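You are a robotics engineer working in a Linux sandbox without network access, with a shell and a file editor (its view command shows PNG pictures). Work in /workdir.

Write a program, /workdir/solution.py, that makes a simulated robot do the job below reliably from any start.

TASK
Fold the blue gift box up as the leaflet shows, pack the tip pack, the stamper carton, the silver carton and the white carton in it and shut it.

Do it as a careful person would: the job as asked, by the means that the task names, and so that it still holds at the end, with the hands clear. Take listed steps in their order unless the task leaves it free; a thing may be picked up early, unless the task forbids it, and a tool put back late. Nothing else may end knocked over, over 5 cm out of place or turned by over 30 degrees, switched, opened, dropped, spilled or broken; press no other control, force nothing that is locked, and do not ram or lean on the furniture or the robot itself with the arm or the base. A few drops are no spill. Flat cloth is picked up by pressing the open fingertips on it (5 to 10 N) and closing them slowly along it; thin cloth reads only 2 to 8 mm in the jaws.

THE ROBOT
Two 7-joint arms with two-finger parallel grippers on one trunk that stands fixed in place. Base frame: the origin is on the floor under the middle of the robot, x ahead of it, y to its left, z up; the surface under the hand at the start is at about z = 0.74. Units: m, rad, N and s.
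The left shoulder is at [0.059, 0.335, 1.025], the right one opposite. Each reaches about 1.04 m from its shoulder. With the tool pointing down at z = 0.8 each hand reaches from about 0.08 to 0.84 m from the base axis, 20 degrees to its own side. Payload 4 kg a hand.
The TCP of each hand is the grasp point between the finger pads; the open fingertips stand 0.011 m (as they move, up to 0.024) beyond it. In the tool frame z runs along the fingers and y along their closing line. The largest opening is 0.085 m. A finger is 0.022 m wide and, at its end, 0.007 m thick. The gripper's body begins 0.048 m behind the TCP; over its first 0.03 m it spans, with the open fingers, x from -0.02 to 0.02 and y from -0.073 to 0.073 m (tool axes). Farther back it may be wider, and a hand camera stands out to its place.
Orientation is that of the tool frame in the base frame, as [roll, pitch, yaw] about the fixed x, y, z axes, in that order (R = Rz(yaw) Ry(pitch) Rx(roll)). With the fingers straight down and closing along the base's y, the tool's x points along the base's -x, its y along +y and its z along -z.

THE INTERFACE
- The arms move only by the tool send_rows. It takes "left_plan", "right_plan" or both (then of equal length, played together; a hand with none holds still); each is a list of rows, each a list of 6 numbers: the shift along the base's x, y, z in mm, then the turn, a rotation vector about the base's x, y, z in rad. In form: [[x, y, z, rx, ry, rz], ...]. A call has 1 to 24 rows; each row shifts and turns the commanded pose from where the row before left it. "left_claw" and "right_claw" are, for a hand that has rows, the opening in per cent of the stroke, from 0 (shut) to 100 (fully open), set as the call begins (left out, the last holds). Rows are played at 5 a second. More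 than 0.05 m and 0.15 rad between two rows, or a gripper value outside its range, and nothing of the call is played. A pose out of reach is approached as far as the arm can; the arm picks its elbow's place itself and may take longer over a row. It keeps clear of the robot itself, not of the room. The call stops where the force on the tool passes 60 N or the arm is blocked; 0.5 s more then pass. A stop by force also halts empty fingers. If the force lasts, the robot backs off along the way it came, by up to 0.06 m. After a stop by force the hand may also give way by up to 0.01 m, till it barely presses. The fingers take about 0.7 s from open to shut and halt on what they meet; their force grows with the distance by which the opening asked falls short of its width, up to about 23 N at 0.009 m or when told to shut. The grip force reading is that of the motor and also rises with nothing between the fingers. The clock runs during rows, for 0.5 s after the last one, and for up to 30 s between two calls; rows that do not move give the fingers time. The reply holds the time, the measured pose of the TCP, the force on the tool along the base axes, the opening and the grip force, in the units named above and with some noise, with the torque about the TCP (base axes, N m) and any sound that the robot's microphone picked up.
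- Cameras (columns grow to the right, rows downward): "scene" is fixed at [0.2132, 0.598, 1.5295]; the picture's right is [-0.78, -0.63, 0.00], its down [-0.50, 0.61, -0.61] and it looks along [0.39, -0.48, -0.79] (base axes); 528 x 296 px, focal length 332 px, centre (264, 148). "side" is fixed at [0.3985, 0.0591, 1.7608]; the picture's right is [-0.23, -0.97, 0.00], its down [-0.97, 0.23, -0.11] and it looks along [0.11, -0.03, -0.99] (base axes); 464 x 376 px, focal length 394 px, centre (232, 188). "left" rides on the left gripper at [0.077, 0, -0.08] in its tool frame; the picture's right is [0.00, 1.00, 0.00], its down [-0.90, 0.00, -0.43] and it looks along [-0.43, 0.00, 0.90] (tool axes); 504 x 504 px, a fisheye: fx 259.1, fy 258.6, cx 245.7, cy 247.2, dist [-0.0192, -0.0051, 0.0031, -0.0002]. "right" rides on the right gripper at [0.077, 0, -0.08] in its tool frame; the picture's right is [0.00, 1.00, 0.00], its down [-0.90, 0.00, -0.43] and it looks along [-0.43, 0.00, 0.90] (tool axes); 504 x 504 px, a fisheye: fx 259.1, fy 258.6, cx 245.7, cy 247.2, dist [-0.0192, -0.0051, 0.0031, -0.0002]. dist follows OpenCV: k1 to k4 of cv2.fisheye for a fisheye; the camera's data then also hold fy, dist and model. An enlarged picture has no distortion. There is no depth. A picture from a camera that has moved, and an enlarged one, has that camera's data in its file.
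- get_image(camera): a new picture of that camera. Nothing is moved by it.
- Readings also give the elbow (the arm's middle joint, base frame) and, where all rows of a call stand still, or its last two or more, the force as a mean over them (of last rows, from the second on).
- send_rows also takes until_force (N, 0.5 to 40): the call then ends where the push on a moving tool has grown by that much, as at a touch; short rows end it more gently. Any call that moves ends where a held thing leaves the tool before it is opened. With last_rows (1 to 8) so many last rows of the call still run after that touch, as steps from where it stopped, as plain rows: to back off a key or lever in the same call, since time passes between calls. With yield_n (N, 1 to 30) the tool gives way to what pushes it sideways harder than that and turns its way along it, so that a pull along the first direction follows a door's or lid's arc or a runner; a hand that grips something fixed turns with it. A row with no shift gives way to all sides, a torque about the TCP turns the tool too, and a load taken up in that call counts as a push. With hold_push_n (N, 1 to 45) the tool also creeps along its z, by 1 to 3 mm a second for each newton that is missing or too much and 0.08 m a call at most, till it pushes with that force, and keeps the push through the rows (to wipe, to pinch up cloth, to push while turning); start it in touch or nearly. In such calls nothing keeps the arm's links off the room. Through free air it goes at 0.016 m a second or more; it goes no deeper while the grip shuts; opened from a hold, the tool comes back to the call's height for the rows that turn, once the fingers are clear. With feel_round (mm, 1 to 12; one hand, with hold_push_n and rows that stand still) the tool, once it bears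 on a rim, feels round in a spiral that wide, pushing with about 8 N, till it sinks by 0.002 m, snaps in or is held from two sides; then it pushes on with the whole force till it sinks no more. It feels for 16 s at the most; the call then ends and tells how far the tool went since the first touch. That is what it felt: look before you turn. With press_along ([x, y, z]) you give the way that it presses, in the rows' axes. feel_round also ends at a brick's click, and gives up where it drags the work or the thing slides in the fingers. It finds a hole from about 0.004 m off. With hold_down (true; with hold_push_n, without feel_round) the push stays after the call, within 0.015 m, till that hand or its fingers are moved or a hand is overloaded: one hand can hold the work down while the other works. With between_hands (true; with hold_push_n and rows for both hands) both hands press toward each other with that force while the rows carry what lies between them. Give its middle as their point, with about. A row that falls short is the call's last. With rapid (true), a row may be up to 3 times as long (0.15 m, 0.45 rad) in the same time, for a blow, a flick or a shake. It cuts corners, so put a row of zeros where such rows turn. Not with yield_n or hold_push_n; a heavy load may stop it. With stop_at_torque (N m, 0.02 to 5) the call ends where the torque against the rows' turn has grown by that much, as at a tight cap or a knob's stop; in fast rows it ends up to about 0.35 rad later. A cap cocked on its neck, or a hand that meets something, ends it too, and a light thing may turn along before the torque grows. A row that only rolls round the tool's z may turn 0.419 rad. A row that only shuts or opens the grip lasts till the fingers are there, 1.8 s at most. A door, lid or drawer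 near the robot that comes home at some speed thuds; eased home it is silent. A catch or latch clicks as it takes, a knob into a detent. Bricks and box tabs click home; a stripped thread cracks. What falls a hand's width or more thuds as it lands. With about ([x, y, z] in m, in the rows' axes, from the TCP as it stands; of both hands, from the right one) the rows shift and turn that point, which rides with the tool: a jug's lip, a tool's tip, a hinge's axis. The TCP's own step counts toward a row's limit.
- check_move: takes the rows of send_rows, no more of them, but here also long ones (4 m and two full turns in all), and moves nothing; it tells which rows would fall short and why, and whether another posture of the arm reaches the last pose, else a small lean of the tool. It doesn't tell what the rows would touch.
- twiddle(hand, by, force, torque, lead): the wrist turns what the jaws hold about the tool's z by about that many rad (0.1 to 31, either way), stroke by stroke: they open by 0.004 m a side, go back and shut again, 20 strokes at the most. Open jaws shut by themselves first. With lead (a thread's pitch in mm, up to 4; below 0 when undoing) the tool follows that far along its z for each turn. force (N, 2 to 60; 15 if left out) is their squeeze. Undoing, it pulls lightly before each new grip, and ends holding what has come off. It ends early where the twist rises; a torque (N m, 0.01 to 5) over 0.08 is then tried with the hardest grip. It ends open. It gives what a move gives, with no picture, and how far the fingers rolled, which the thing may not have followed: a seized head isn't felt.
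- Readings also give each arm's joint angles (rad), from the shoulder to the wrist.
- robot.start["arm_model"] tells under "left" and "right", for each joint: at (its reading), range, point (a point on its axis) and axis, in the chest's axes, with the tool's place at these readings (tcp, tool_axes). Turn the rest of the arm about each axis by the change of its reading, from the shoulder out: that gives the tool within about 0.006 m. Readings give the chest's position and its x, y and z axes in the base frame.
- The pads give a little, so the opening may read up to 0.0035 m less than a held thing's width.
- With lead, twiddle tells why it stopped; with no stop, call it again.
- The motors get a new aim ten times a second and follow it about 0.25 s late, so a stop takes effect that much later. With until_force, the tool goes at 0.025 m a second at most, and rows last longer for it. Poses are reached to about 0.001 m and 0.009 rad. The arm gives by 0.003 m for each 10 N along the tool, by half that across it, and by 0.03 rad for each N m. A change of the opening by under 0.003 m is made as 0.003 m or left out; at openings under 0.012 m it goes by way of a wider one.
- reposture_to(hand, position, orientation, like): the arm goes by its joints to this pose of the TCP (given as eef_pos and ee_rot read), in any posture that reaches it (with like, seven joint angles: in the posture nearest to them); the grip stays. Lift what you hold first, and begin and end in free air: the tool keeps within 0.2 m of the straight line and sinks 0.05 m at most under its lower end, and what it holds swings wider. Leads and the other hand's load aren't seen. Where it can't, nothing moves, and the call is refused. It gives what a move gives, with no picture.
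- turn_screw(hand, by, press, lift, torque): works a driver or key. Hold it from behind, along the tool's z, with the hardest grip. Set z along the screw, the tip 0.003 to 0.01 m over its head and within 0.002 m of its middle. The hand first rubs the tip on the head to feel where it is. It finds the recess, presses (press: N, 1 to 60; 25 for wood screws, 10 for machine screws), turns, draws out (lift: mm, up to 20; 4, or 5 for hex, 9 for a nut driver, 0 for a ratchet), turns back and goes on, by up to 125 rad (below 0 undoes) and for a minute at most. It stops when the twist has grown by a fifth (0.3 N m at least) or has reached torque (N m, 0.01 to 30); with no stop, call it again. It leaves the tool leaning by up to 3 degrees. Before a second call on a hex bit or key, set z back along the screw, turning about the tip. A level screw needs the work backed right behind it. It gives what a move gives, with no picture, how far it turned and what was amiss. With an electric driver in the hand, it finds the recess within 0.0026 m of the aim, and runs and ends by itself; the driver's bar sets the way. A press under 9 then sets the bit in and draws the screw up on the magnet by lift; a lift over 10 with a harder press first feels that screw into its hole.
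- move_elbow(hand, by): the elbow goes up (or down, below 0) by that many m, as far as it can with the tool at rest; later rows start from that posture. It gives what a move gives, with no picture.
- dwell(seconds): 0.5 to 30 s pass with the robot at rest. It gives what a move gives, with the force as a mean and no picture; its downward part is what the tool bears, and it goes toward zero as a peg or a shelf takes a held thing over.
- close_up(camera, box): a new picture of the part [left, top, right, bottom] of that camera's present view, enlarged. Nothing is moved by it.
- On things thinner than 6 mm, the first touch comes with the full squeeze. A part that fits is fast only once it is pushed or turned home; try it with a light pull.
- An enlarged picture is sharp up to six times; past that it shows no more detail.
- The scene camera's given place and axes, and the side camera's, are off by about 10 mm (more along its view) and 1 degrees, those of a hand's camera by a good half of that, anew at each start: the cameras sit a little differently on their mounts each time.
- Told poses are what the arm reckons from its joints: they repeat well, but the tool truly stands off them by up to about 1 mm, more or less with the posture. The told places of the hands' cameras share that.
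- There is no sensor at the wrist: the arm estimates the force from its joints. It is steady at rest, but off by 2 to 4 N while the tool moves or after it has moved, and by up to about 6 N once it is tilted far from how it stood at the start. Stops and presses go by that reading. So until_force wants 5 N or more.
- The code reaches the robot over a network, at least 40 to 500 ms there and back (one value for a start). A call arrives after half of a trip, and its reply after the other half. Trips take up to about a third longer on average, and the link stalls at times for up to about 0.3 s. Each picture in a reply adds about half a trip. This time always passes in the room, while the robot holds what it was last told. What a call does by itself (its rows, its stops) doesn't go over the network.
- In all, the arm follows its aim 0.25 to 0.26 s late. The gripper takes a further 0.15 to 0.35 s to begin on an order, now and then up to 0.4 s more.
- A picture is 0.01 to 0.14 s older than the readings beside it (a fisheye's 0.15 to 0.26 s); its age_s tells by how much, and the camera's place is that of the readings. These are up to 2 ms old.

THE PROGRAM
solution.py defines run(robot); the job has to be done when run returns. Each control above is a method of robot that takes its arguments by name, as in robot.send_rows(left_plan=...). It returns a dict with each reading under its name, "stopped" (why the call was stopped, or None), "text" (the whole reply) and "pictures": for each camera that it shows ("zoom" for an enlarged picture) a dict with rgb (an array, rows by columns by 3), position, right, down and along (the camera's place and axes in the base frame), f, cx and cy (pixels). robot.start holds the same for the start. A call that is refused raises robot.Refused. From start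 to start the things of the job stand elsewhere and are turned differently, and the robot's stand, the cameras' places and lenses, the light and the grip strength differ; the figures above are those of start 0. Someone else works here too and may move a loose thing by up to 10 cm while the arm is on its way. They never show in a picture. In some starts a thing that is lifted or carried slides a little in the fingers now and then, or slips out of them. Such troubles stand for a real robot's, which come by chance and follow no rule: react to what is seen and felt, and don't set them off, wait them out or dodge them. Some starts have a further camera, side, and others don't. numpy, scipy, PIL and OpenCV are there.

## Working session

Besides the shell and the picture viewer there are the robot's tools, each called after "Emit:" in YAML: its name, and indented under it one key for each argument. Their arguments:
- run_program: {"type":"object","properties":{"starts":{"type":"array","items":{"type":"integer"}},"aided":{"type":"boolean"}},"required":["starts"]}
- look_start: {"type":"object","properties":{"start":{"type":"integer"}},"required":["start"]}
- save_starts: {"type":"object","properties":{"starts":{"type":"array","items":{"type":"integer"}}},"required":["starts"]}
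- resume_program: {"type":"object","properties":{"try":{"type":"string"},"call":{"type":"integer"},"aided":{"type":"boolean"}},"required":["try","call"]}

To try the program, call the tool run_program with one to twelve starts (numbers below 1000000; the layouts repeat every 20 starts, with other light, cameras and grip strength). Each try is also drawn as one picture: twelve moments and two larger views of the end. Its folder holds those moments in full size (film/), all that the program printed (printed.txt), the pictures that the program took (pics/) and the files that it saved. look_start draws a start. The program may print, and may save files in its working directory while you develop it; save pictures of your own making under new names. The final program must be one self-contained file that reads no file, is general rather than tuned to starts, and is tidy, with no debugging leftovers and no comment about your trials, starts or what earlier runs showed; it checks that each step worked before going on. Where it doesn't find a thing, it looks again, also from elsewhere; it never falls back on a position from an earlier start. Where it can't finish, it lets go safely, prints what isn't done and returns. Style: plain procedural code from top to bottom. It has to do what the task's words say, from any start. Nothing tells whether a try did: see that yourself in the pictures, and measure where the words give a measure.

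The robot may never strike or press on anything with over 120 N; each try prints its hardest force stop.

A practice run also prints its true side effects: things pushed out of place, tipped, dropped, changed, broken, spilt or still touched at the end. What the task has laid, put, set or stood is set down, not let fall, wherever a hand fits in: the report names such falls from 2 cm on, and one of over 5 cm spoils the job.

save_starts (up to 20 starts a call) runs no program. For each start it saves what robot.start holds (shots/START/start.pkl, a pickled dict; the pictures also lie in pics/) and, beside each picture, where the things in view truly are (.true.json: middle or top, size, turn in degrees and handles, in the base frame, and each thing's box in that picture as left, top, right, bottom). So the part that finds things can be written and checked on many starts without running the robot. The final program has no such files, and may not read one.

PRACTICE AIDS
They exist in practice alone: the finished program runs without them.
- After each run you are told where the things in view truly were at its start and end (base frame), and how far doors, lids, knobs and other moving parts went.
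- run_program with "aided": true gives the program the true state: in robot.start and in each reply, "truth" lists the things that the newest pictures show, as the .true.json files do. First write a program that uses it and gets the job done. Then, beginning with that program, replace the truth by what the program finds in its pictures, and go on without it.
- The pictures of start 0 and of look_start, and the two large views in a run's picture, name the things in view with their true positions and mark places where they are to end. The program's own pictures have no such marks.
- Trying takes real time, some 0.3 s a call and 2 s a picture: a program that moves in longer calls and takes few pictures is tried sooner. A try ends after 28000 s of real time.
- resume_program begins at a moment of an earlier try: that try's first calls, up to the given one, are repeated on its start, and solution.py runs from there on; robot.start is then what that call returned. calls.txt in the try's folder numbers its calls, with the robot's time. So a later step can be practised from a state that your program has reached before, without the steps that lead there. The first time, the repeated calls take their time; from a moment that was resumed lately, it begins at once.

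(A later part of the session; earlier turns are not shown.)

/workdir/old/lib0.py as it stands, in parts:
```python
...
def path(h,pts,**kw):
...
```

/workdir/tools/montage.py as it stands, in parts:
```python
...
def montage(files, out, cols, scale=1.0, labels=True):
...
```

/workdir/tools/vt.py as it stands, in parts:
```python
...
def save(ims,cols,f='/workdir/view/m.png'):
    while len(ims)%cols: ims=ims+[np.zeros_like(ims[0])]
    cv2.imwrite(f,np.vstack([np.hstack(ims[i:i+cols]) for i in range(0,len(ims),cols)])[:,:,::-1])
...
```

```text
truly, at the end (base frame, m): blue gift box middle [0.499, 0.165, 0.741], turned -10.0 degrees; tip pack middle [0.481, 0.173, 0.751], turned -100.0 degrees; blue gift box inside top [0.499, 0.167, 0.743], turned -10.0 degrees; stamper carton middle [0.522, 0.164, 0.755], turned -100.0 degrees; silver carton middle [0.446, 0.174, 0.754], turned -100.0 degrees; white carton middle [0.556, 0.157, 0.754], turned -100.0 degrees; blue gift box wall top middle [0.488, 0.103, 0.789], turned to 91.8 degrees (shut 90.0, open 0.0); blue gift box lid middle [0.5, 0.172, 0.79], turned to 91.9 degrees (shut 90.0, open 0.0); blue gift box lid flap middle [0.49, 0.111, 0.772], turned to 87.6 degrees (shut 90.0, open 0.0); blue gift box front wall middle [0.488, 0.099, 0.766], turned to 89.4 degrees (shut 90.0, open 0.0); blue gift box inner wall middle [0.489, 0.106, 0.766], turned to 87.3 degrees (shut 90.0, open 0.0); blue gift box left front ear middle [0.437, 0.112, 0.766], turned to 89.6 degrees (shut 90.0, open 0.0); blue gift box right front ear middle [0.54, 0.094, 0.766], turned to 89.6 degrees (shut 90.0, open 0.0); blue gift box left lid wing middle [0.424, 0.182, 0.772], turned to 89.5 degrees (shut 90.0, open 0.0); blue gift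 box right lid wing middle [0.576, 0.156, 0.773], turned to 89.1 degrees (shut 90.0, open 0.0); blue gift box left side middle [0.419, 0.179, 0.766], turned to 89.5 degrees (shut 90.0, open 0.0)
truly, parts that move: blue gift box front wall turns from 90 (shut) to 0 (open) degrees: -0 at the start, -0.2 to 90.6 on the way, 89.4 at the end; blue gift box wall top turns from 90 (shut) to 0 (open) degrees: -0 at the start, -1.9 to 94.5 on the way, 91.8 at the end; blue gift box left front ear turns from 90 (shut) to 0 (open) degrees: -0 at the start, -41.9 to 143.4 on the way, 89.6 at the end; blue gift box inner wall turns from 90 (shut) to 0 (open) degrees: 0 at the start, 0 to 125 on the way, 87.3 at the end; blue gift box left side turns from 90 (shut) to 0 (open) degrees: -0 at the start, -0 to 150.4 on the way, 89.5 at the end; blue gift box right front ear turns from 90 (shut) to 0 (open) degrees: -0 at the start, -22.1 to 142.9 on the way, 89.6 at the end; blue gift box right side turns from 90 (shut) to 0 (open) degrees: -0 at the start, -0 to 144.3 on the way, 89.5 at the end; blue gift box back wall turns from 90 (shut) to 0 (open) degrees: -0 at the start, -0.7 to 90.5 on the way, 87.3 at the end
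The box is folded, packed and shut.

start 1026: the program ran to its end; ended at 814 s after 436 calls; force stops 0; side effects: none; picture: runs/077_start1026/film.png
truly, at the start (base frame, m): blue gift box middle [0.469, 0.144, 0.741], turned -29.0 degrees; tip pack middle [0.45, -0.114, 0.756], turned -100.0 degrees; blue gift box inside top [0.469, 0.146, 0.743], turned -29.0 degrees; stamper carton middle [0.522, -0.123, 0.76], turned -97.0 degrees; silver carton middle [0.589, -0.132, 0.759], turned -99.0 degrees; white carton middle [0.653, -0.141, 0.759], turned -98.0 degrees; blue gift box back wall middle [0.513, 0.223, 0.741], turned to -0.0 degrees (shut 90.0, open 0.0); cream parts board middle [0.554, -0.128, 0.744], turned -97.0 degrees; blue gift box lid middle [0.554, 0.298, 0.741], turned to -0.0 degrees (shut 90.0, open 0.0); blue gift box left back ear middle [0.42, 0.274, 0.741], turned to 0.0 degrees (shut 90.0, open 0.0); blue gift box right back ear middle [0.605, 0.172, 0.741], turned to 0.0 degrees (shut 90.0, open 0.0); blue gift box left side middle [0.376, 0.195, 0.741], turned to -0.0 degrees (shut 90.0, open 0.0); blue gift box right side middle [0.561, 0.093, 0.741], turned to -0.0 degrees (shut 90.0, open 0.0); blue gift box left lid wing middle [0.472, 0.347, 0.741], turned to 0.0 degrees (shut 90.0, open 0.0); blue gift box right lid wing middle [0.638, 0.255, 0.741], turned to 0.0 degrees (shut 90.0, open 0.0); blue gift box front wall middle [0.425, 0.065, 0.741], turned to -0.0 degrees (shut 90.0, open 0.0)
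truly, at the end (base frame, m): blue gift box middle [0.503, 0.179, 0.741], turned -9.0 degrees; tip pack middle [0.485, 0.188, 0.751], turned -99.0 degrees; blue gift box inside top [0.504, 0.181, 0.743], turned -9.0 degrees; stamper carton middle [0.526, 0.179, 0.755], turned -99.0 degrees; silver carton middle [0.448, 0.189, 0.754], turned -98.0 degrees; white carton middle [0.558, 0.172, 0.754], turned -99.0 degrees; blue gift box wall top middle [0.494, 0.117, 0.789], turned to 91.4 degrees (shut 90.0, open 0.0); blue gift box lid middle [0.504, 0.186, 0.789], turned to 92.9 degrees (shut 90.0, open 0.0); blue gift box lid flap middle [0.495, 0.125, 0.769], turned to 86.7 degrees (shut 90.0, open 0.0); blue gift box front wall middle [0.493, 0.113, 0.766], turned to 89.4 degrees (shut 90.0, open 0.0); blue gift box inner wall middle [0.494, 0.12, 0.766], turned to 87.8 degrees (shut 90.0, open 0.0); blue gift box left front ear middle [0.442, 0.125, 0.766], turned to 89.6 degrees (shut 90.0, open 0.0); blue gift box right front ear middle [0.546, 0.109, 0.766], turned to 89.6 degrees (shut 90.0, open 0.0); blue gift box left lid wing middle [0.428, 0.195, 0.771], turned to 89.0 degrees (shut 90.0, open 0.0); blue gift box right lid wing middle [0.581, 0.172, 0.771], turned to 87.7 degrees (shut 90.0, open 0.0); blue gift box left side middle [0.423, 0.192, 0.766], turned to 89.4 degrees (shut 90.0, open 0.0)
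truly, parts that move: blue gift box back wall turns from 90 (shut) to 0 (open) degrees: -0 at the start, -0.8 to 90.5 on the way, 87.4 at the end; blue gift box lid turns from 90 (shut) to 0 (open) degrees: -0 at the start, -0.6 to 92.9 on the way, 92.9 at the end; blue gift box left back ear turns from 90 (shut) to 0 (open) degrees: 0 at the start, -20.2 to 144.7 on the way, 89.4 at the end; blue gift box right back ear turns from 90 (shut) to 0 (open) degrees: 0 at the start, -16.9 to 145.7 on the way, 89.4 at the end; blue gift box left side turns from 90 (shut) to 0 (open) degrees: -0 at the start, -0 to 143.6 on the way, 89.4 at the end; blue gift box right side turns from 90 (shut) to 0 (open) degrees: -0 at the start, -0 to 142.4 on the way, 89.4 at the end; blue gift box left lid wing turns from 90 (shut) to 0 (open) degrees: 0 at the start, 0 to 154.2 on the way, 89 at the end; blue gift box right lid wing turns from 90 (shut) to 0 (open) degrees: 0 at the start, 0 to 151.8 on the way, 87.7 at the end
The box is folded, packed and shut.

start 1027: the program ran to its end; ended at 861 s after 467 calls; force stops 0; side effects: none; picture: runs/077_start1027/film.png
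truly, at the start (base frame, m): blue gift box middle [0.569, 0.174, 0.741], turned -76.0 degrees; tip pack middle [0.588, -0.099, 0.756], turned -150.0 degrees; blue gift box inside top [0.571, 0.175, 0.743], turned -76.0 degrees; stamper carton middle [0.628, -0.161, 0.76], turned -147.0 degrees; silver carton middle [0.665, -0.217, 0.759], turned -149.0 degrees; white carton middle [0.7, -0.271, 0.759], turned -148.0 degrees; blue gift box front wall middle [0.481, 0.152, 0.741], turned to -0.0 degrees (shut 90.0, open 0.0); blue gift box wall top middle [0.455, 0.145, 0.741], turned to -0.0 degrees (shut 90.0, open 0.0); blue gift box right front ear middle [0.506, 0.049, 0.741], turned to -0.0 degrees (shut 90.0, open 0.0); blue gift box right side middle [0.596, 0.072, 0.741], turned to -0.0 degrees (shut 90.0, open 0.0); blue gift box inner wall middle [0.429, 0.138, 0.741], turned to 0.0 degrees (shut 90.0, open 0.0); blue gift box left front ear middle [0.454, 0.254, 0.741], turned to -0.0 degrees (shut 90.0, open 0.0); blue gift box left side middle [0.543, 0.277, 0.741], turned to -0.0 degrees (shut 90.0, open 0.0); blue gift box back wall middle [0.657, 0.197, 0.741], turned to -0.0 degrees (shut 90.0, open 0.0); blue gift box right back ear middle [0.683, 0.095, 0.741], turned to 0.0 degrees (shut 90.0, open 0.0); cream parts board middle [0.645, -0.187, 0.744], turned -147.0 degrees
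truly, at the end (base frame, m): blue gift box middle [0.505, 0.163, 0.741], turned -10.0 degrees; tip pack middle [0.486, 0.171, 0.751], turned -100.0 degrees; blue gift box inside top [0.506, 0.164, 0.743], turned -10.0 degrees; stamper carton middle [0.528, 0.161, 0.755], turned -99.0 degrees; silver carton middle [0.45, 0.172, 0.754], turned -100.0 degrees; white carton middle [0.561, 0.153, 0.754], turned -99.0 degrees; blue gift box wall top middle [0.495, 0.1, 0.789], turned to 91.3 degrees (shut 90.0, open 0.0); blue gift box lid flap middle [0.496, 0.108, 0.774], turned to 88.4 degrees (shut 90.0, open 0.0); blue gift box lid middle [0.507, 0.17, 0.792], turned to 90.9 degrees (shut 90.0, open 0.0); blue gift box front wall middle [0.494, 0.097, 0.766], turned to 89.4 degrees (shut 90.0, open 0.0); blue gift box inner wall middle [0.495, 0.104, 0.766], turned to 87.8 degrees (shut 90.0, open 0.0); blue gift box left front ear middle [0.443, 0.109, 0.766], turned to 89.6 degrees (shut 90.0, open 0.0); blue gift box right front ear middle [0.547, 0.091, 0.766], turned to 89.6 degrees (shut 90.0, open 0.0); blue gift box left lid wing middle [0.429, 0.179, 0.774], turned to 87.9 degrees (shut 90.0, open 0.0); blue gift box right lid wing middle [0.583, 0.154, 0.774], turned to 87.7 degrees (shut 90.0, open 0.0); blue gift box left side middle [0.425, 0.176, 0.766], turned to 89.4 degrees (shut 90.0, open 0.0)
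truly, parts that move: blue gift box front wall turns from 90 (shut) to 0 (open) degrees: -0 at the start, -0.2 to 90.9 on the way, 89.4 at the end; blue gift box wall top turns from 90 (shut) to 0 (open) degrees: -0 at the start, -2 to 94.5 on the way, 91.3 at the end; blue gift box right front ear turns from 90 (shut) to 0 (open) degrees: -0 at the start, -21.3 to 144.1 on the way, 89.6 at the end; blue gift box right side turns from 90 (shut) to 0 (open) degrees: -0 at the start, -0 to 144 on the way, 89.4 at the end; blue gift box inner wall turns from 90 (shut) to 0 (open) degrees: 0 at the start, 0 to 125.6 on the way, 87.8 at the end; blue gift box left front ear turns from 90 (shut) to 0 (open) degrees: -0 at the start, -22.8 to 143.4 on the way, 89.6 at the end; blue gift box left side turns from 90 (shut) to 0 (open) degrees: -0 at the start, -0 to 144.6 on the way, 89.4 at the end; blue gift box back wall turns from 90 (shut) to 0 (open) degrees: -0 at the start, -0.7 to 90.5 on the way, 87.2 at the end
The box is folded, packed and shut.

start 1028: the program ran to its end; ended at 853 s after 436 calls; force stops 0; side effects: none; picture: runs/077_start1028/film.png
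truly, at the start (base frame, m): blue gift box middle [0.369, 0.127, 0.741], turned -73.0 degrees; tip pack middle [0.58, -0.152, 0.756], turned 90.0 degrees; blue gift box inside top [0.371, 0.127, 0.743], turned -73.0 degrees; stamper carton middle [0.507, -0.155, 0.76], turned 93.0 degrees; silver carton middle [0.439, -0.158, 0.759], turned 91.0 degrees; white carton middle [0.375, -0.161, 0.759], turned 92.0 degrees; blue gift box back wall middle [0.456, 0.153, 0.741], turned to -0.0 degrees (shut 90.0, open 0.0); blue gift box lid middle [0.538, 0.178, 0.741], turned to -0.0 degrees (shut 90.0, open 0.0); blue gift box right back ear middle [0.486, 0.052, 0.741], turned to 0.0 degrees (shut 90.0, open 0.0); blue gift box left back ear middle [0.425, 0.254, 0.741], turned to 0.0 degrees (shut 90.0, open 0.0); blue gift box right side middle [0.4, 0.026, 0.741], turned to -0.0 degrees (shut 90.0, open 0.0); blue gift box left side middle [0.339, 0.228, 0.741], turned to -0.0 degrees (shut 90.0, open 0.0); blue gift box right lid wing middle [0.568, 0.087, 0.741], turned to 0.0 degrees (shut 90.0, open 0.0); blue gift box left lid wing middle [0.513, 0.269, 0.741], turned to 0.0 degrees (shut 90.0, open 0.0); cream parts board middle [0.475, -0.157, 0.744], turned 93.0 degrees; blue gift box front wall middle [0.282, 0.101, 0.741], turned to -0.0 degrees (shut 90.0, open 0.0)
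truly, at the end (base frame, m): blue gift box middle [0.501, 0.165, 0.741], turned -9.0 degrees; tip pack middle [0.482, 0.172, 0.751], turned 80.0 degrees; blue gift box inside top [0.501, 0.167, 0.743], turned -9.0 degrees; stamper carton middle [0.524, 0.162, 0.755], turned 81.0 degrees; silver carton middle [0.445, 0.174, 0.754], turned 81.0 degrees; white carton middle [0.558, 0.155, 0.754], turned 81.0 degrees; blue gift box wall top middle [0.491, 0.102, 0.789], turned to 92.5 degrees (shut 90.0, open 0.0); blue gift box lid middle [0.502, 0.172, 0.791], turned to 91.4 degrees (shut 90.0, open 0.0); blue gift box lid flap middle [0.492, 0.11, 0.773], turned to 88.0 degrees (shut 90.0, open 0.0); blue gift box front wall middle [0.49, 0.099, 0.766], turned to 89.4 degrees (shut 90.0, open 0.0); blue gift box inner wall middle [0.491, 0.106, 0.766], turned to 86.6 degrees (shut 90.0, open 0.0); blue gift box left front ear middle [0.439, 0.11, 0.766], turned to 89.6 degrees (shut 90.0, open 0.0); blue gift box right front ear middle [0.543, 0.094, 0.766], turned to 89.6 degrees (shut 90.0, open 0.0); blue gift box left lid wing middle [0.425, 0.181, 0.773], turned to 89.7 degrees (shut 90.0, open 0.0); blue gift box right lid wing middle [0.578, 0.157, 0.773], turned to 88.7 degrees (shut 90.0, open 0.0); blue gift box left side middle [0.42, 0.178, 0.766], turned to 89.6 degrees (shut 90.0, open 0.0)
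truly, parts that move: blue gift box back wall turns from 90 (shut) to 0 (open) degrees: -0 at the start, -0.9 to 90.5 on the way, 87.2 at the end; blue gift box lid turns from 90 (shut) to 0 (open) degrees: -0 at the start, -1.1 to 91.4 on the way, 91.4 at the end; blue gift box right back ear turns from 90 (shut) to 0 (open) degrees: 0 at the start, -23.1 to 144.4 on the way, 89.4 at the end; blue gift box left back ear turns from 90 (shut) to 0 (open) degrees: 0 at the start, -19.7 to 145.4 on the way, 89.4 at the end; blue gift box right side turns from 90 (shut) to 0 (open) degrees: -0 at the start, -0 to 144.8 on the way, 89.5 at the end; blue gift box left side turns from 90 (shut) to 0 (open) degrees: -0 at the start, -0.1 to 143.4 on the way, 89.6 at the end; blue gift box right lid wing turns from 90 (shut) to 0 (open) degrees: 0 at the start, 0 to 153.6 on the way, 88.7 at the end; blue gift box left lid wing turns from 90 (shut) to 0 (open) degrees: 0 at the start, 0 to 155 on the way, 89.7 at the end
The box is folded, packed and shut.

start 1029: the program ran to its end; ended at 853 s after 504 calls; force stops 0; side effects: none; picture: runs/077_start1029/film.png
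truly, at the start (base frame, m): blue gift box middle [0.423, 0.1, 0.741], turned -7.0 degrees; tip pack middle [0.722, -0.133, 0.756], turned 98.0 degrees; blue gift box inside top [0.423, 0.101, 0.743], turned -7.0 degrees; stamper carton middle [0.65, -0.146, 0.76], turned 101.0 degrees; silver carton middle [0.583, -0.159, 0.759], turned 99.0 degrees; white carton middle [0.521, -0.171, 0.759], turned 100.0 degrees; blue gift box right back ear middle [0.538, 0.177, 0.741], turned to 0.0 degrees (shut 90.0, open 0.0); blue gift box right side middle [0.528, 0.087, 0.741], turned to -0.0 degrees (shut 90.0, open 0.0); blue gift box back wall middle [0.433, 0.19, 0.741], turned to -0.0 degrees (shut 90.0, open 0.0); blue gift box right lid wing middle [0.538, 0.266, 0.741], turned to 0.0 degrees (shut 90.0, open 0.0); blue gift box lid middle [0.443, 0.275, 0.741], turned to -0.0 degrees (shut 90.0, open 0.0); blue gift box right front ear middle [0.517, -0.004, 0.741], turned to -0.0 degrees (shut 90.0, open 0.0); cream parts board middle [0.619, -0.152, 0.744], turned 101.0 degrees; blue gift box front wall middle [0.412, 0.009, 0.741], turned to -0.0 degrees (shut 90.0, open 0.0); blue gift box left back ear middle [0.329, 0.202, 0.741], turned to 0.0 degrees (shut 90.0, open 0.0); blue gift box left side middle [0.318, 0.112, 0.741], turned to -0.0 degrees (shut 90.0, open 0.0)
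truly, at the end (base frame, m): blue gift box middle [0.501, 0.168, 0.741], turned -10.0 degrees; tip pack middle [0.483, 0.178, 0.751], turned 80.0 degrees; blue gift box inside top [0.502, 0.17, 0.743], turned -10.0 degrees; stamper carton middle [0.525, 0.169, 0.755], turned 80.0 degrees; silver carton middle [0.446, 0.18, 0.754], turned 80.0 degrees; white carton middle [0.556, 0.16, 0.754], turned 80.0 degrees; blue gift box wall top middle [0.491, 0.106, 0.789], turned to 92.1 degrees (shut 90.0, open 0.0); blue gift box lid middle [0.503, 0.175, 0.789], turned to 92.6 degrees (shut 90.0, open 0.0); blue gift box lid flap middle [0.492, 0.114, 0.77], turned to 86.9 degrees (shut 90.0, open 0.0); blue gift box front wall middle [0.49, 0.102, 0.766], turned to 89.4 degrees (shut 90.0, open 0.0); blue gift box inner wall middle [0.492, 0.109, 0.766], turned to 87.1 degrees (shut 90.0, open 0.0); blue gift box left front ear middle [0.439, 0.114, 0.766], turned to 89.6 degrees (shut 90.0, open 0.0); blue gift box right front ear middle [0.543, 0.097, 0.766], turned to 89.6 degrees (shut 90.0, open 0.0); blue gift box left lid wing middle [0.426, 0.185, 0.772], turned to 89.9 degrees (shut 90.0, open 0.0); blue gift box right lid wing middle [0.578, 0.16, 0.772], turned to 89.0 degrees (shut 90.0, open 0.0); blue gift box left side middle [0.421, 0.182, 0.766], turned to 89.5 degrees (shut 90.0, open 0.0)
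truly, parts that move: blue gift box right back ear turns from 90 (shut) to 0 (open) degrees: 0 at the start, -16.4 to 143.9 on the way, 89.4 at the end; blue gift box right side turns from 90 (shut) to 0 (open) degrees: -0 at the start, -0 to 142.1 on the way, 89.5 at the end; blue gift box back wall turns from 90 (shut) to 0 (open) degrees: -0 at the start, -1 to 90.5 on the way, 87.3 at the end; blue gift box right lid wing turns from 90 (shut) to 0 (open) degrees: 0 at the start, 0 to 154.6 on the way, 89 at the end; blue gift box lid turns from 90 (shut) to 0 (open) degrees: -0 at the start, -0.6 to 92.6 on the way, 92.6 at the end; blue gift box right front ear turns from 90 (shut) to 0 (open) degrees: -0 at the start, -16.4 to 143.9 on the way, 89.6 at the end; blue gift box front wall turns from 90 (shut) to 0 (open) degrees: -0 at the start, -0.2 to 90.6 on the way, 89.4 at the end; blue gift box left back ear turns from 90 (shut) to 0 (open) degrees: 0 at the start, -18 to 145.7 on the way, 89.4 at the end
With the stamper carton: it wasn't caught
The box is folded, packed and shut.
```

View /workdir/runs/077_start1023/film.png

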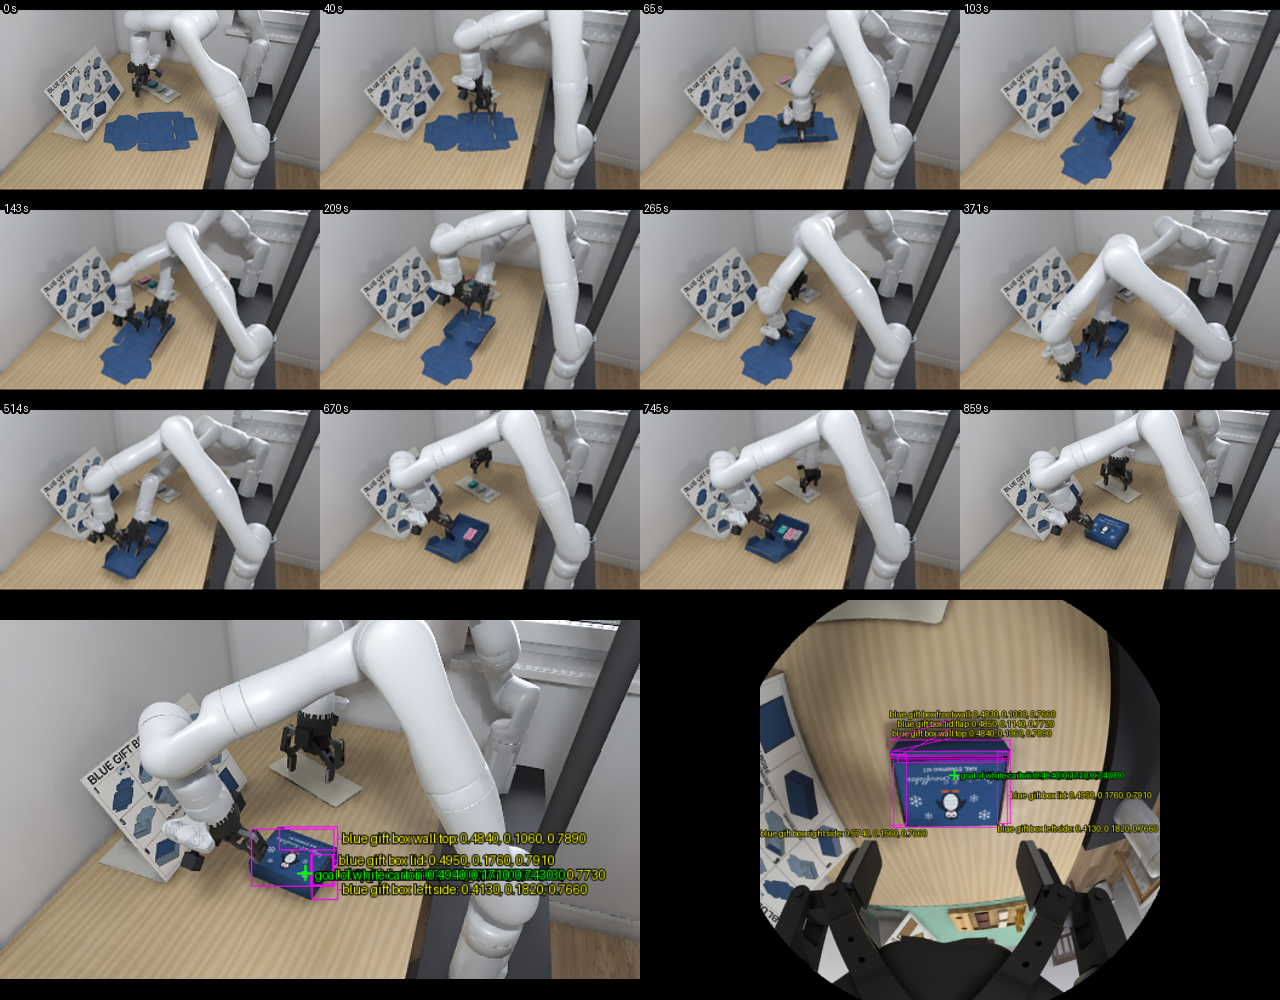

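```bash
cd /workdir; cp solution.py old/final_077.py; ls runs/077_start1023/pics | grep png | tail -12; head -20 tools/montage.py
```

```text
447_right.png
449_right.png
451_right.png
454_right.png
456_right.png
458_right.png
461_left.png
462_right.png
468_left.png
469_right.png
489_left.png
490_right.png
import sys
from PIL import Image, ImageDraw
def montage(files, out, cols, scale=1.0, labels=True):
    ims=[Image.open(f).convert('RGB') for f in files]
    w=int(max(i.width for i in ims)*scale); h=int(max(i.height for i in ims)*scale)
    rows=(len(ims)+cols-1)//cols
    M=Image.new('RGB',(w*cols,h*rows))
    for k,im in enumerate(ims):
        im=im.resize((int(im.width*scale),int(im.height*scale)),Image.LANCZOS)
        if labels: ImageDraw.Draw(im).text((3,3),'/'.join(files[k].split('/')[-3:]),fill=(255,255,0))
        M.paste(im,((k%cols)*w,(k//cols)*h))
    M.save(out)
if __name__=='__main__':
    montage(sys.argv[4:],sys.argv[1],int(sys.argv[2]),float(sys.argv[3]))
```

```bash
cd /workdir && cat > tools/ends.py <<'E'
import sys,glob
from PIL import Image, ImageDraw
runs=sorted(glob.glob(f'/workdir/runs/{sys.argv[1]}_*'))
W,H=250,170
M=Image.new('RGB',(5*W,H*2*((len(runs)+4)//5)))
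for k,r in enumerate(runs):
    left=sorted(glob.glob(r+'/pics/*_left.png')); right=sorted(glob.glob(r+'/pics/*_right.png'))
    for j,(f,box) in enumerate(((left[-3],(120,40,370,210)),(right[-1],(120,90,370,260)))):
        im=Image.open(f).convert('RGB').crop(box)
        ImageDraw.Draw(im).text((3,3),r.split('start')[1],fill=(255,255,0))
        M.paste(im,((k%5)*W,((k//5)*2+j)*H))
M.save('/workdir/view/ends.png')
E
python3 tools/ends.py 077
```

```text
(no output)
```

View /workdir/view/ends.png

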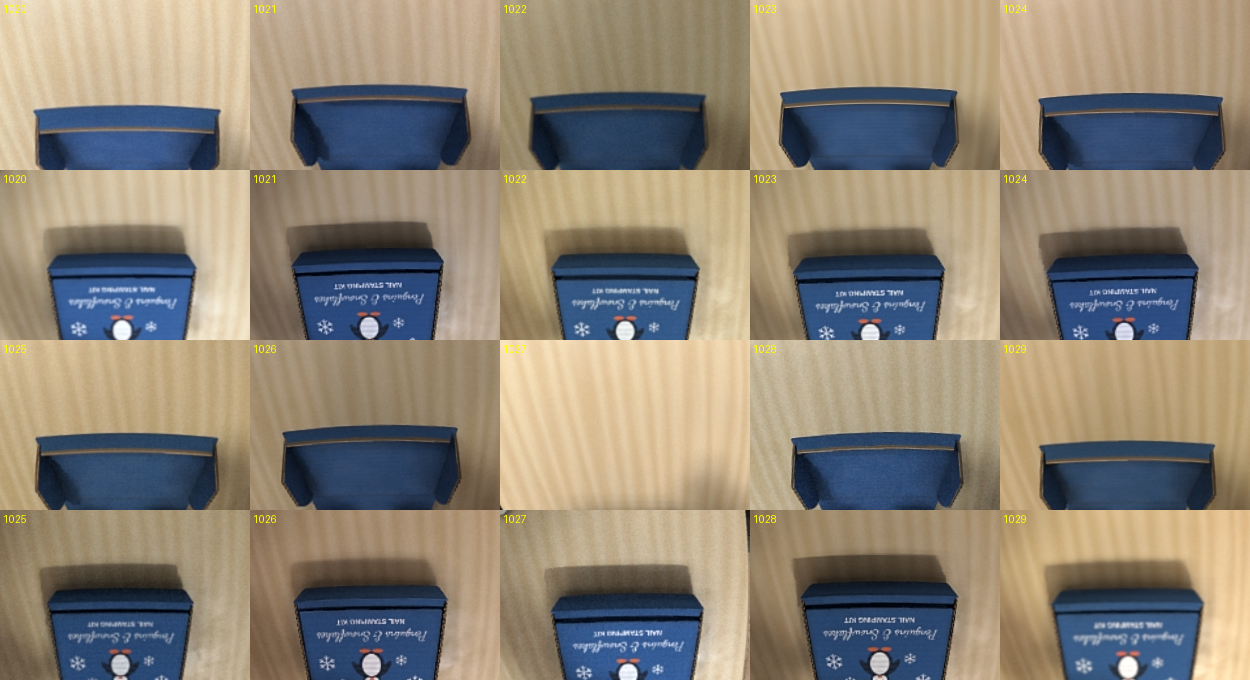

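```bash
cd /workdir && cat > tools/ends.py <<'E'
import sys,glob
from PIL import Image, ImageDraw
runs=sorted(glob.glob(f'/workdir/runs/{sys.argv[1]}_*'))
W,H=250,200
M=Image.new('RGB',(5*W,H*2*((len(runs)+4)//5)))
for k,r in enumerate(runs):
    left=[int(f.split('/')[-1][:3]) for f in sorted(glob.glob(r+'/pics/*_left.png'))]; right=sorted(glob.glob(r+'/pics/*_right.png'))
    alone=[i for i,f in enumerate(right) if int(f.split('/')[-1][:3])-1 not in left]
    for j,f in enumerate((right[alone[-1]+1],right[-1])):
        im=Image.open(f).convert('RGB').crop((120,120,370,320))
        ImageDraw.Draw(im).text((3,3),r.split('start')[1],fill=(255,255,0))
        M.paste(im,((k%5)*W,((k//5)*2+j)*H))
M.save('/workdir/view/ends.png')
E
python3 tools/ends.py 077; for s in 1020 1021 1027 1029; do echo $s $(awk '$4=="get_image"{if(p!=$1-1)printf "%s ",$1; p=$1}' runs/077_start$s/calls.txt); done
```

```text
1020 4 7 11 14 22 42 50 60 67 75 87 95 103 110 118 126 134 175 183 194 201 209 221 228 236 247 258 267 274 282 293 300 306 309 311 313 319 327 329 331 333 339 347 349 351 353 359 367 369 371 373 379 387 389 391 393 395 397 399 401 403 405 408 415 435
1021 4 7 11 14 22 42 50 60 67 75 87 95 103 110 118 126 134 175 183 194 201 209 221 228 236 247 258 267 274 282 293 300 306 309 312 314 320 328 330 332 334 340 348 350 352 354 360 368 370 376 384 386 388 390 396 404 406 412 420 422 424 426 428 430 432 434 436 438 441 448 468
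1027 4 7 11 14 22 42 50 60 67 75 87 95 103 110 118 126 134 176 184 195 202 210 222 229 237 248 259 268 275 283 294 301 307 310 312 314 320 328 330 332 334 340 348 350 352 354 360 368 370 372 374 380 388 390 392 394 396 398 400 402 404 406 409 416 436 439 446 466
1029 4 7 11 14 22 42 50 60 67 75 87 95 103 110 118 126 134 175 183 194 201 209 221 228 236 247 258 267 274 282 293 300 306 309 311 313 319 327 329 331 333 343 347 349 351 353 355 357 359 361 367 375 379 381 383 385 387 389 391 393 395 397 403 411 413 418 421 423 425 431 439 441 443 445 447 451 453 455 457 459 461 463 465 467 469 471 473 476 483 503
```

View /workdir/view/ends.png

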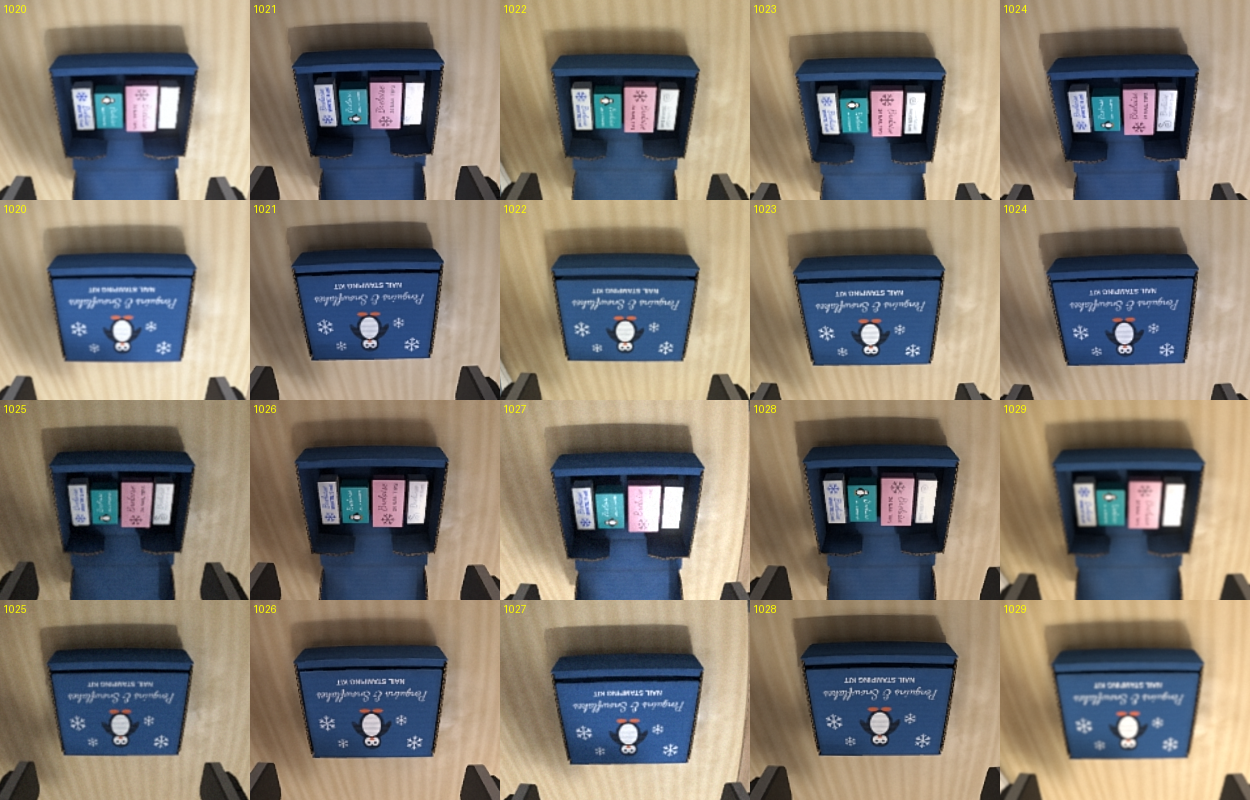

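```bash
cd /workdir && ls runs/077_start1029/pics | grep png | sed -n '68,90p' | tr '\n' ' '; sed -n '326,350p' runs/077_start1029/calls.txt | tr '\n' ';'; python3 - <<'E'
import glob,sys
sys.path.insert(0,'tools')
from montage import montage
f=sorted(glob.glob('runs/077_start1029/pics/*_right.png'))
calls=[int(l.split()[0]) for l in open('runs/077_start1029/calls.txt') if 'get_image' in l]
allp=sorted(glob.glob('runs/077_start1029/pics/*.png'))
allp=[p for p in allp if not p.split('/')[-1].startswith('000')]
print(len(calls),len(allp))
sel=[p for c,p in zip(calls,allp) if 309<=c<=361 and 'right' in p]
print([(c,p.split('/')[-1]) for c,p in zip(calls,allp) if 309<=c<=361 and 'right' in p])
montage([sel[i] for i in (0,1,6,7,8,9)],'view/m.png',3,0.85)
E
```

```text
346_right.png 351_right.png 354_right.png 356_right.png 359_right.png 365_left.png 366_right.png 373_right.png 375_right.png 378_right.png 380_right.png 390_left.png 391_right.png 394_right.png 396_right.png 398_right.png 401_right.png 403_right.png 405_right.png 407_right.png 409_right.png 415_left.png 416_right.png 326 577.2 s send_rows;327 577.3 s get_image;328 578.9 s send_rows;329 578.9 s get_image;330 582.1 s send_rows;331 582.2 s get_image;332 583.8 s send_rows;333 583.8 s get_image;334 586.6 s send_rows;335 588.4 s send_rows;336 590.7 s send_rows;337 591.8 s dwell;338 593.1 s send_rows;339 593.9 s send_rows;340 595.4 s send_rows;341 597.4 s send_rows;342 601.1 s send_rows;343 601.1 s get_image;344 601.3 s get_image;345 607.6 s send_rows;346 608.5 s send_rows;347 608.6 s get_image;348 610.2 s send_rows;349 610.2 s get_image;350 611.6 s send_rows;132 132
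[(309, '354_right.png'), (311, '356_right.png'), (313, '359_right.png'), (320, '366_right.png'), (327, '373_right.png'), (329, '375_right.png'), (331, '378_right.png'), (333, '380_right.png'), (344, '391_right.png'), (347, '394_right.png'), (349, '396_right.png'), (351, '398_right.png'), (353, '401_right.png'), (355, '403_right.png'), (357, '405_right.png'), (359, '407_right.png'), (361, '409_right.png')]
```

View /workdir/view/m.png

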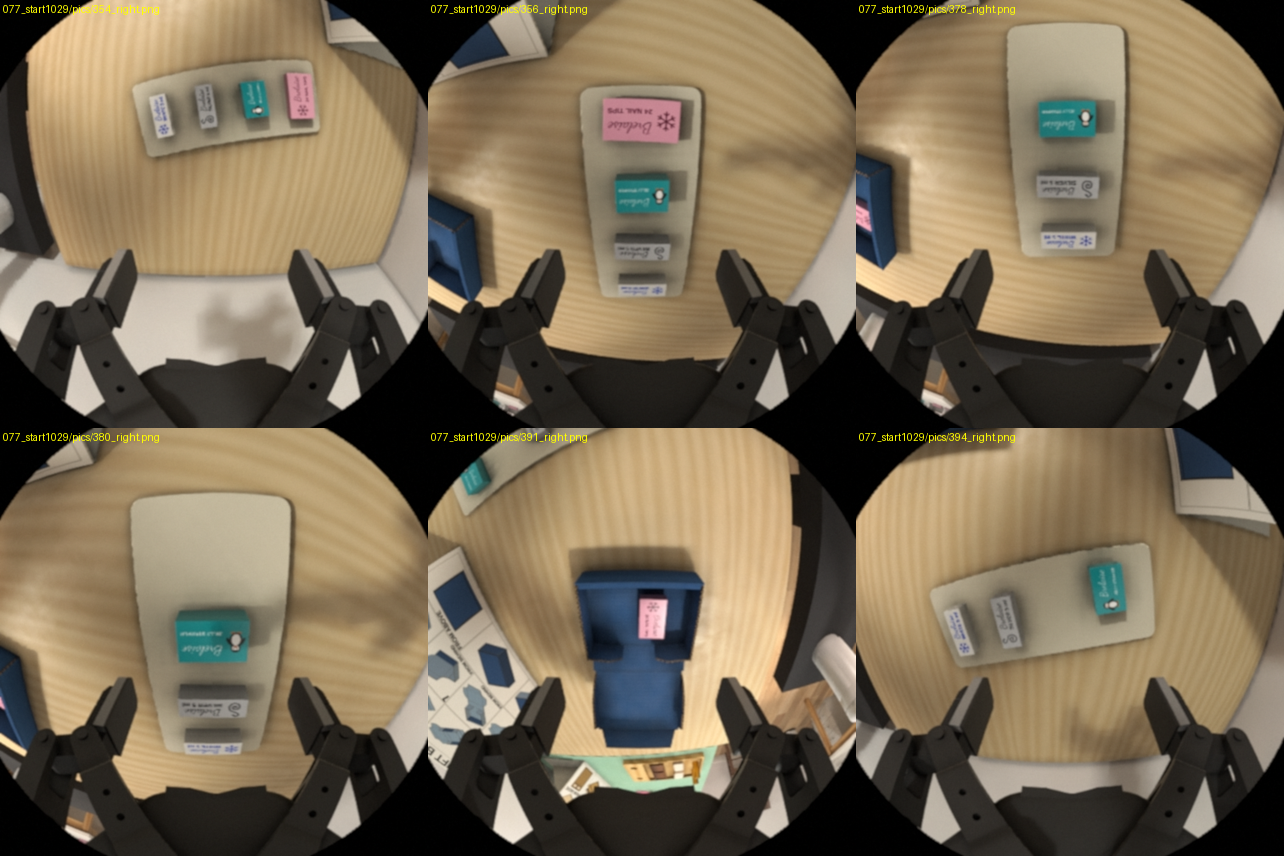

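Emit:
run_program:
  starts: [1030,1031,1032,1033,1034,1035,1036,1037,1038,1039]

```text
start 1030: the program ran to its end; ended at 932 s after 496 calls; force stops 0; side effects: none; picture: runs/078_start1030/film.png
truly, at the start (base frame, m): blue gift box middle [0.562, 0.174, 0.741], turned 28.0 degrees; tip pack middle [0.603, -0.08, 0.756], turned -154.0 degrees; blue gift box inside top [0.561, 0.176, 0.743], turned 28.0 degrees; stamper carton middle [0.638, -0.144, 0.76], turned -151.0 degrees; silver carton middle [0.67, -0.203, 0.759], turned -153.0 degrees; white carton middle [0.701, -0.259, 0.759], turned -152.0 degrees; blue gift box left side middle [0.469, 0.124, 0.741], turned to -0.0 degrees (shut 90.0, open 0.0); blue gift box front wall middle [0.605, 0.094, 0.741], turned to -0.0 degrees (shut 90.0, open 0.0); blue gift box left front ear middle [0.513, 0.043, 0.741], turned to -0.0 degrees (shut 90.0, open 0.0); blue gift box wall top middle [0.618, 0.07, 0.741], turned to -0.0 degrees (shut 90.0, open 0.0); blue gift box back wall middle [0.519, 0.254, 0.741], turned to -0.0 degrees (shut 90.0, open 0.0); blue gift box left back ear middle [0.426, 0.204, 0.741], turned to 0.0 degrees (shut 90.0, open 0.0); blue gift box inner wall middle [0.63, 0.046, 0.741], turned to 0.0 degrees (shut 90.0, open 0.0); blue gift box right side middle [0.655, 0.224, 0.741], turned to -0.0 degrees (shut 90.0, open 0.0); blue gift box right front ear middle [0.698, 0.143, 0.741], turned to -0.0 degrees (shut 90.0, open 0.0); blue gift box right back ear middle [0.612, 0.303, 0.741], turned to 0.0 degrees (shut 90.0, open 0.0)
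truly, at the end (base frame, m): blue gift box middle [0.501, 0.175, 0.741], turned -10.0 degrees; tip pack middle [0.483, 0.183, 0.751], turned -99.0 degrees; blue gift box inside top [0.501, 0.176, 0.743], turned -10.0 degrees; stamper carton middle [0.523, 0.174, 0.755], turned -99.0 degrees; silver carton middle [0.446, 0.184, 0.754], turned -100.0 degrees; white carton middle [0.556, 0.164, 0.754], turned -100.0 degrees; blue gift box wall top middle [0.49, 0.112, 0.789], turned to 91.0 degrees (shut 90.0, open 0.0); blue gift box lid flap middle [0.491, 0.12, 0.772], turned to 87.6 degrees (shut 90.0, open 0.0); blue gift box lid middle [0.502, 0.182, 0.79], turned to 91.9 degrees (shut 90.0, open 0.0); blue gift box front wall middle [0.489, 0.109, 0.766], turned to 89.4 degrees (shut 90.0, open 0.0); blue gift box inner wall middle [0.491, 0.116, 0.766], turned to 88.1 degrees (shut 90.0, open 0.0); blue gift box left front ear middle [0.438, 0.121, 0.766], turned to 89.6 degrees (shut 90.0, open 0.0); blue gift box right front ear middle [0.542, 0.103, 0.766], turned to 89.6 degrees (shut 90.0, open 0.0); blue gift box left lid wing middle [0.425, 0.192, 0.773], turned to 88.7 degrees (shut 90.0, open 0.0); blue gift box right lid wing middle [0.578, 0.166, 0.773], turned to 88.0 degrees (shut 90.0, open 0.0); blue gift box left side middle [0.42, 0.188, 0.766], turned to 89.3 degrees (shut 90.0, open 0.0)
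truly, parts that move: blue gift box left side turns from 90 (shut) to 0 (open) degrees: -0 at the start, -0 to 144.5 on the way, 89.3 at the end; blue gift box front wall turns from 90 (shut) to 0 (open) degrees: -0 at the start, -0.2 to 90.6 on the way, 89.4 at the end; blue gift box left front ear turns from 90 (shut) to 0 (open) degrees: -0 at the start, -22.4 to 145.3 on the way, 89.6 at the end; blue gift box wall top turns from 90 (shut) to 0 (open) degrees: -0 at the start, -2 to 94.9 on the way, 91 at the end; blue gift box back wall turns from 90 (shut) to 0 (open) degrees: -0 at the start, -1 to 90.5 on the way, 87.3 at the end; blue gift box left back ear turns from 90 (shut) to 0 (open) degrees: 0 at the start, -22.4 to 147.4 on the way, 89.4 at the end; blue gift box inner wall turns from 90 (shut) to 0 (open) degrees: 0 at the start, 0 to 125.6 on the way, 88.1 at the end; blue gift box right side turns from 90 (shut) to 0 (open) degrees: -0 at the start, -0 to 142.5 on the way, 89.4 at the end
The box is folded, packed and shut.

start 1031: the program ran to its end; ended at 790 s after 437 calls; force stops 0; side effects: none; picture: runs/078_start1031/film.png
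truly, at the start (base frame, m): blue gift box middle [0.465, 0.175, 0.741], turned -132.0 degrees; tip pack middle [0.352, -0.18, 0.756], turned -76.0 degrees; blue gift box inside top [0.466, 0.174, 0.743], turned -132.0 degrees; stamper carton middle [0.422, -0.159, 0.76], turned -73.0 degrees; silver carton middle [0.487, -0.14, 0.759], turned -75.0 degrees; white carton middle [0.548, -0.121, 0.759], turned -74.0 degrees; blue gift box back wall middle [0.532, 0.115, 0.741], turned to -0.0 degrees (shut 90.0, open 0.0); blue gift box left side middle [0.535, 0.254, 0.741], turned to -0.0 degrees (shut 90.0, open 0.0); blue gift box left back ear middle [0.602, 0.194, 0.741], turned to 0.0 degrees (shut 90.0, open 0.0); cream parts board middle [0.452, -0.15, 0.744], turned -73.0 degrees; blue gift box front wall middle [0.397, 0.236, 0.741], turned to -0.0 degrees (shut 90.0, open 0.0); blue gift box lid middle [0.596, 0.058, 0.741], turned to -0.0 degrees (shut 90.0, open 0.0); blue gift box right side middle [0.394, 0.097, 0.741], turned to -0.0 degrees (shut 90.0, open 0.0); blue gift box right back ear middle [0.462, 0.037, 0.741], turned to 0.0 degrees (shut 90.0, open 0.0); blue gift box left front ear middle [0.466, 0.316, 0.741], turned to -0.0 degrees (shut 90.0, open 0.0); blue gift box left lid wing middle [0.661, 0.127, 0.741], turned to 0.0 degrees (shut 90.0, open 0.0)
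truly, at the end (base frame, m): blue gift box middle [0.502, 0.173, 0.741], turned -9.0 degrees; tip pack middle [0.482, 0.181, 0.751], turned -100.0 degrees; blue gift box inside top [0.502, 0.175, 0.743], turned -9.0 degrees; stamper carton middle [0.525, 0.171, 0.755], turned -100.0 degrees; silver carton middle [0.446, 0.18, 0.754], turned -100.0 degrees; white carton middle [0.558, 0.162, 0.754], turned -99.0 degrees; blue gift box wall top middle [0.492, 0.111, 0.789], turned to 92.7 degrees (shut 90.0, open 0.0); blue gift box lid middle [0.503, 0.18, 0.791], turned to 91.6 degrees (shut 90.0, open 0.0); blue gift box lid flap middle [0.493, 0.119, 0.772], turned to 87.8 degrees (shut 90.0, open 0.0); blue gift box front wall middle [0.491, 0.107, 0.766], turned to 89.4 degrees (shut 90.0, open 0.0); blue gift box inner wall middle [0.492, 0.114, 0.766], turned to 86.5 degrees (shut 90.0, open 0.0); blue gift box left front ear middle [0.44, 0.119, 0.766], turned to 89.6 degrees (shut 90.0, open 0.0); blue gift box right front ear middle [0.543, 0.102, 0.766], turned to 89.6 degrees (shut 90.0, open 0.0); blue gift box left lid wing middle [0.426, 0.19, 0.773], turned to 89.2 degrees (shut 90.0, open 0.0); blue gift box right lid wing middle [0.579, 0.165, 0.773], turned to 88.5 degrees (shut 90.0, open 0.0); blue gift box left side middle [0.421, 0.186, 0.766], turned to 89.5 degrees (shut 90.0, open 0.0)
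truly, parts that move: blue gift box back wall turns from 90 (shut) to 0 (open) degrees: -0 at the start, -1 to 90.5 on the way, 87.3 at the end; blue gift box left side turns from 90 (shut) to 0 (open) degrees: -0 at the start, -0 to 141.9 on the way, 89.5 at the end; blue gift box left back ear turns from 90 (shut) to 0 (open) degrees: 0 at the start, -15.6 to 145.4 on the way, 89.4 at the end; blue gift box front wall turns from 90 (shut) to 0 (open) degrees: -0 at the start, -0.2 to 90.6 on the way, 89.4 at the end; blue gift box lid turns from 90 (shut) to 0 (open) degrees: -0 at the start, -1.2 to 91.6 on the way, 91.6 at the end; blue gift box right side turns from 90 (shut) to 0 (open) degrees: -0 at the start, -0 to 142.7 on the way, 89.5 at the end; blue gift box right back ear turns from 90 (shut) to 0 (open) degrees: 0 at the start, -17.8 to 144.3 on the way, 89.4 at the end; blue gift box left front ear turns from 90 (shut) to 0 (open) degrees: -0 at the start, -15.7 to 143.2 on the way, 89.6 at the end
The box is folded, packed and shut.

start 1032: the program ran to its end; ended at 986 s after 502 calls; force stops 0; side effects: none; picture: runs/078_start1032/film.png
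truly, at the start (base frame, m): blue gift box middle [0.468, 0.068, 0.741], turned -98.0 degrees; tip pack middle [0.527, -0.117, 0.756], turned 163.0 degrees; blue gift box inside top [0.47, 0.068, 0.743], turned -98.0 degrees; stamper carton middle [0.51, -0.188, 0.76], turned 166.0 degrees; silver carton middle [0.494, -0.254, 0.759], turned 164.0 degrees; white carton middle [0.479, -0.316, 0.759], turned 165.0 degrees; cream parts board middle [0.502, -0.219, 0.744], turned 166.0 degrees; blue gift box front wall middle [0.378, 0.081, 0.741], turned to -0.0 degrees (shut 90.0, open 0.0); blue gift box left side middle [0.483, 0.173, 0.741], turned to -0.0 degrees (shut 90.0, open 0.0); blue gift box wall top middle [0.351, 0.085, 0.741], turned to -0.0 degrees (shut 90.0, open 0.0); blue gift box back wall middle [0.558, 0.055, 0.741], turned to -0.0 degrees (shut 90.0, open 0.0); blue gift box right side middle [0.453, -0.036, 0.741], turned to -0.0 degrees (shut 90.0, open 0.0); blue gift box left front ear middle [0.392, 0.186, 0.741], turned to -0.0 degrees (shut 90.0, open 0.0); blue gift box inner wall middle [0.324, 0.089, 0.741], turned to -0.0 degrees (shut 90.0, open 0.0); blue gift box right front ear middle [0.362, -0.023, 0.741], turned to -0.0 degrees (shut 90.0, open 0.0); blue gift box left back ear middle [0.572, 0.16, 0.741], turned to 0.0 degrees (shut 90.0, open 0.0)
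truly, at the end (base frame, m): blue gift box middle [0.496, 0.171, 0.741], turned -9.0 degrees; tip pack middle [0.478, 0.179, 0.751], turned -99.0 degrees; blue gift box inside top [0.496, 0.173, 0.743], turned -9.0 degrees; stamper carton middle [0.52, 0.17, 0.755], turned -99.0 degrees; silver carton middle [0.438, 0.18, 0.754], turned -100.0 degrees; white carton middle [0.55, 0.162, 0.754], turned -100.0 degrees; blue gift box wall top middle [0.486, 0.108, 0.789], turned to 92.5 degrees (shut 90.0, open 0.0); blue gift box lid middle [0.497, 0.178, 0.79], turned to 92.0 degrees (shut 90.0, open 0.0); blue gift box lid flap middle [0.487, 0.117, 0.771], turned to 87.5 degrees (shut 90.0, open 0.0); blue gift box front wall middle [0.485, 0.105, 0.766], turned to 89.4 degrees (shut 90.0, open 0.0); blue gift box inner wall middle [0.487, 0.112, 0.766], turned to 86.7 degrees (shut 90.0, open 0.0); blue gift box left front ear middle [0.434, 0.117, 0.766], turned to 89.6 degrees (shut 90.0, open 0.0); blue gift box left lid wing middle [0.421, 0.187, 0.772], turned to 89.8 degrees (shut 90.0, open 0.0); blue gift box right lid wing middle [0.574, 0.163, 0.772], turned to 87.8 degrees (shut 90.0, open 0.0); blue gift box left side middle [0.416, 0.184, 0.766], turned to 89.6 degrees (shut 90.0, open 0.0); blue gift box right side middle [0.577, 0.158, 0.766], turned to 89.6 degrees (shut 90.0, open 0.0)
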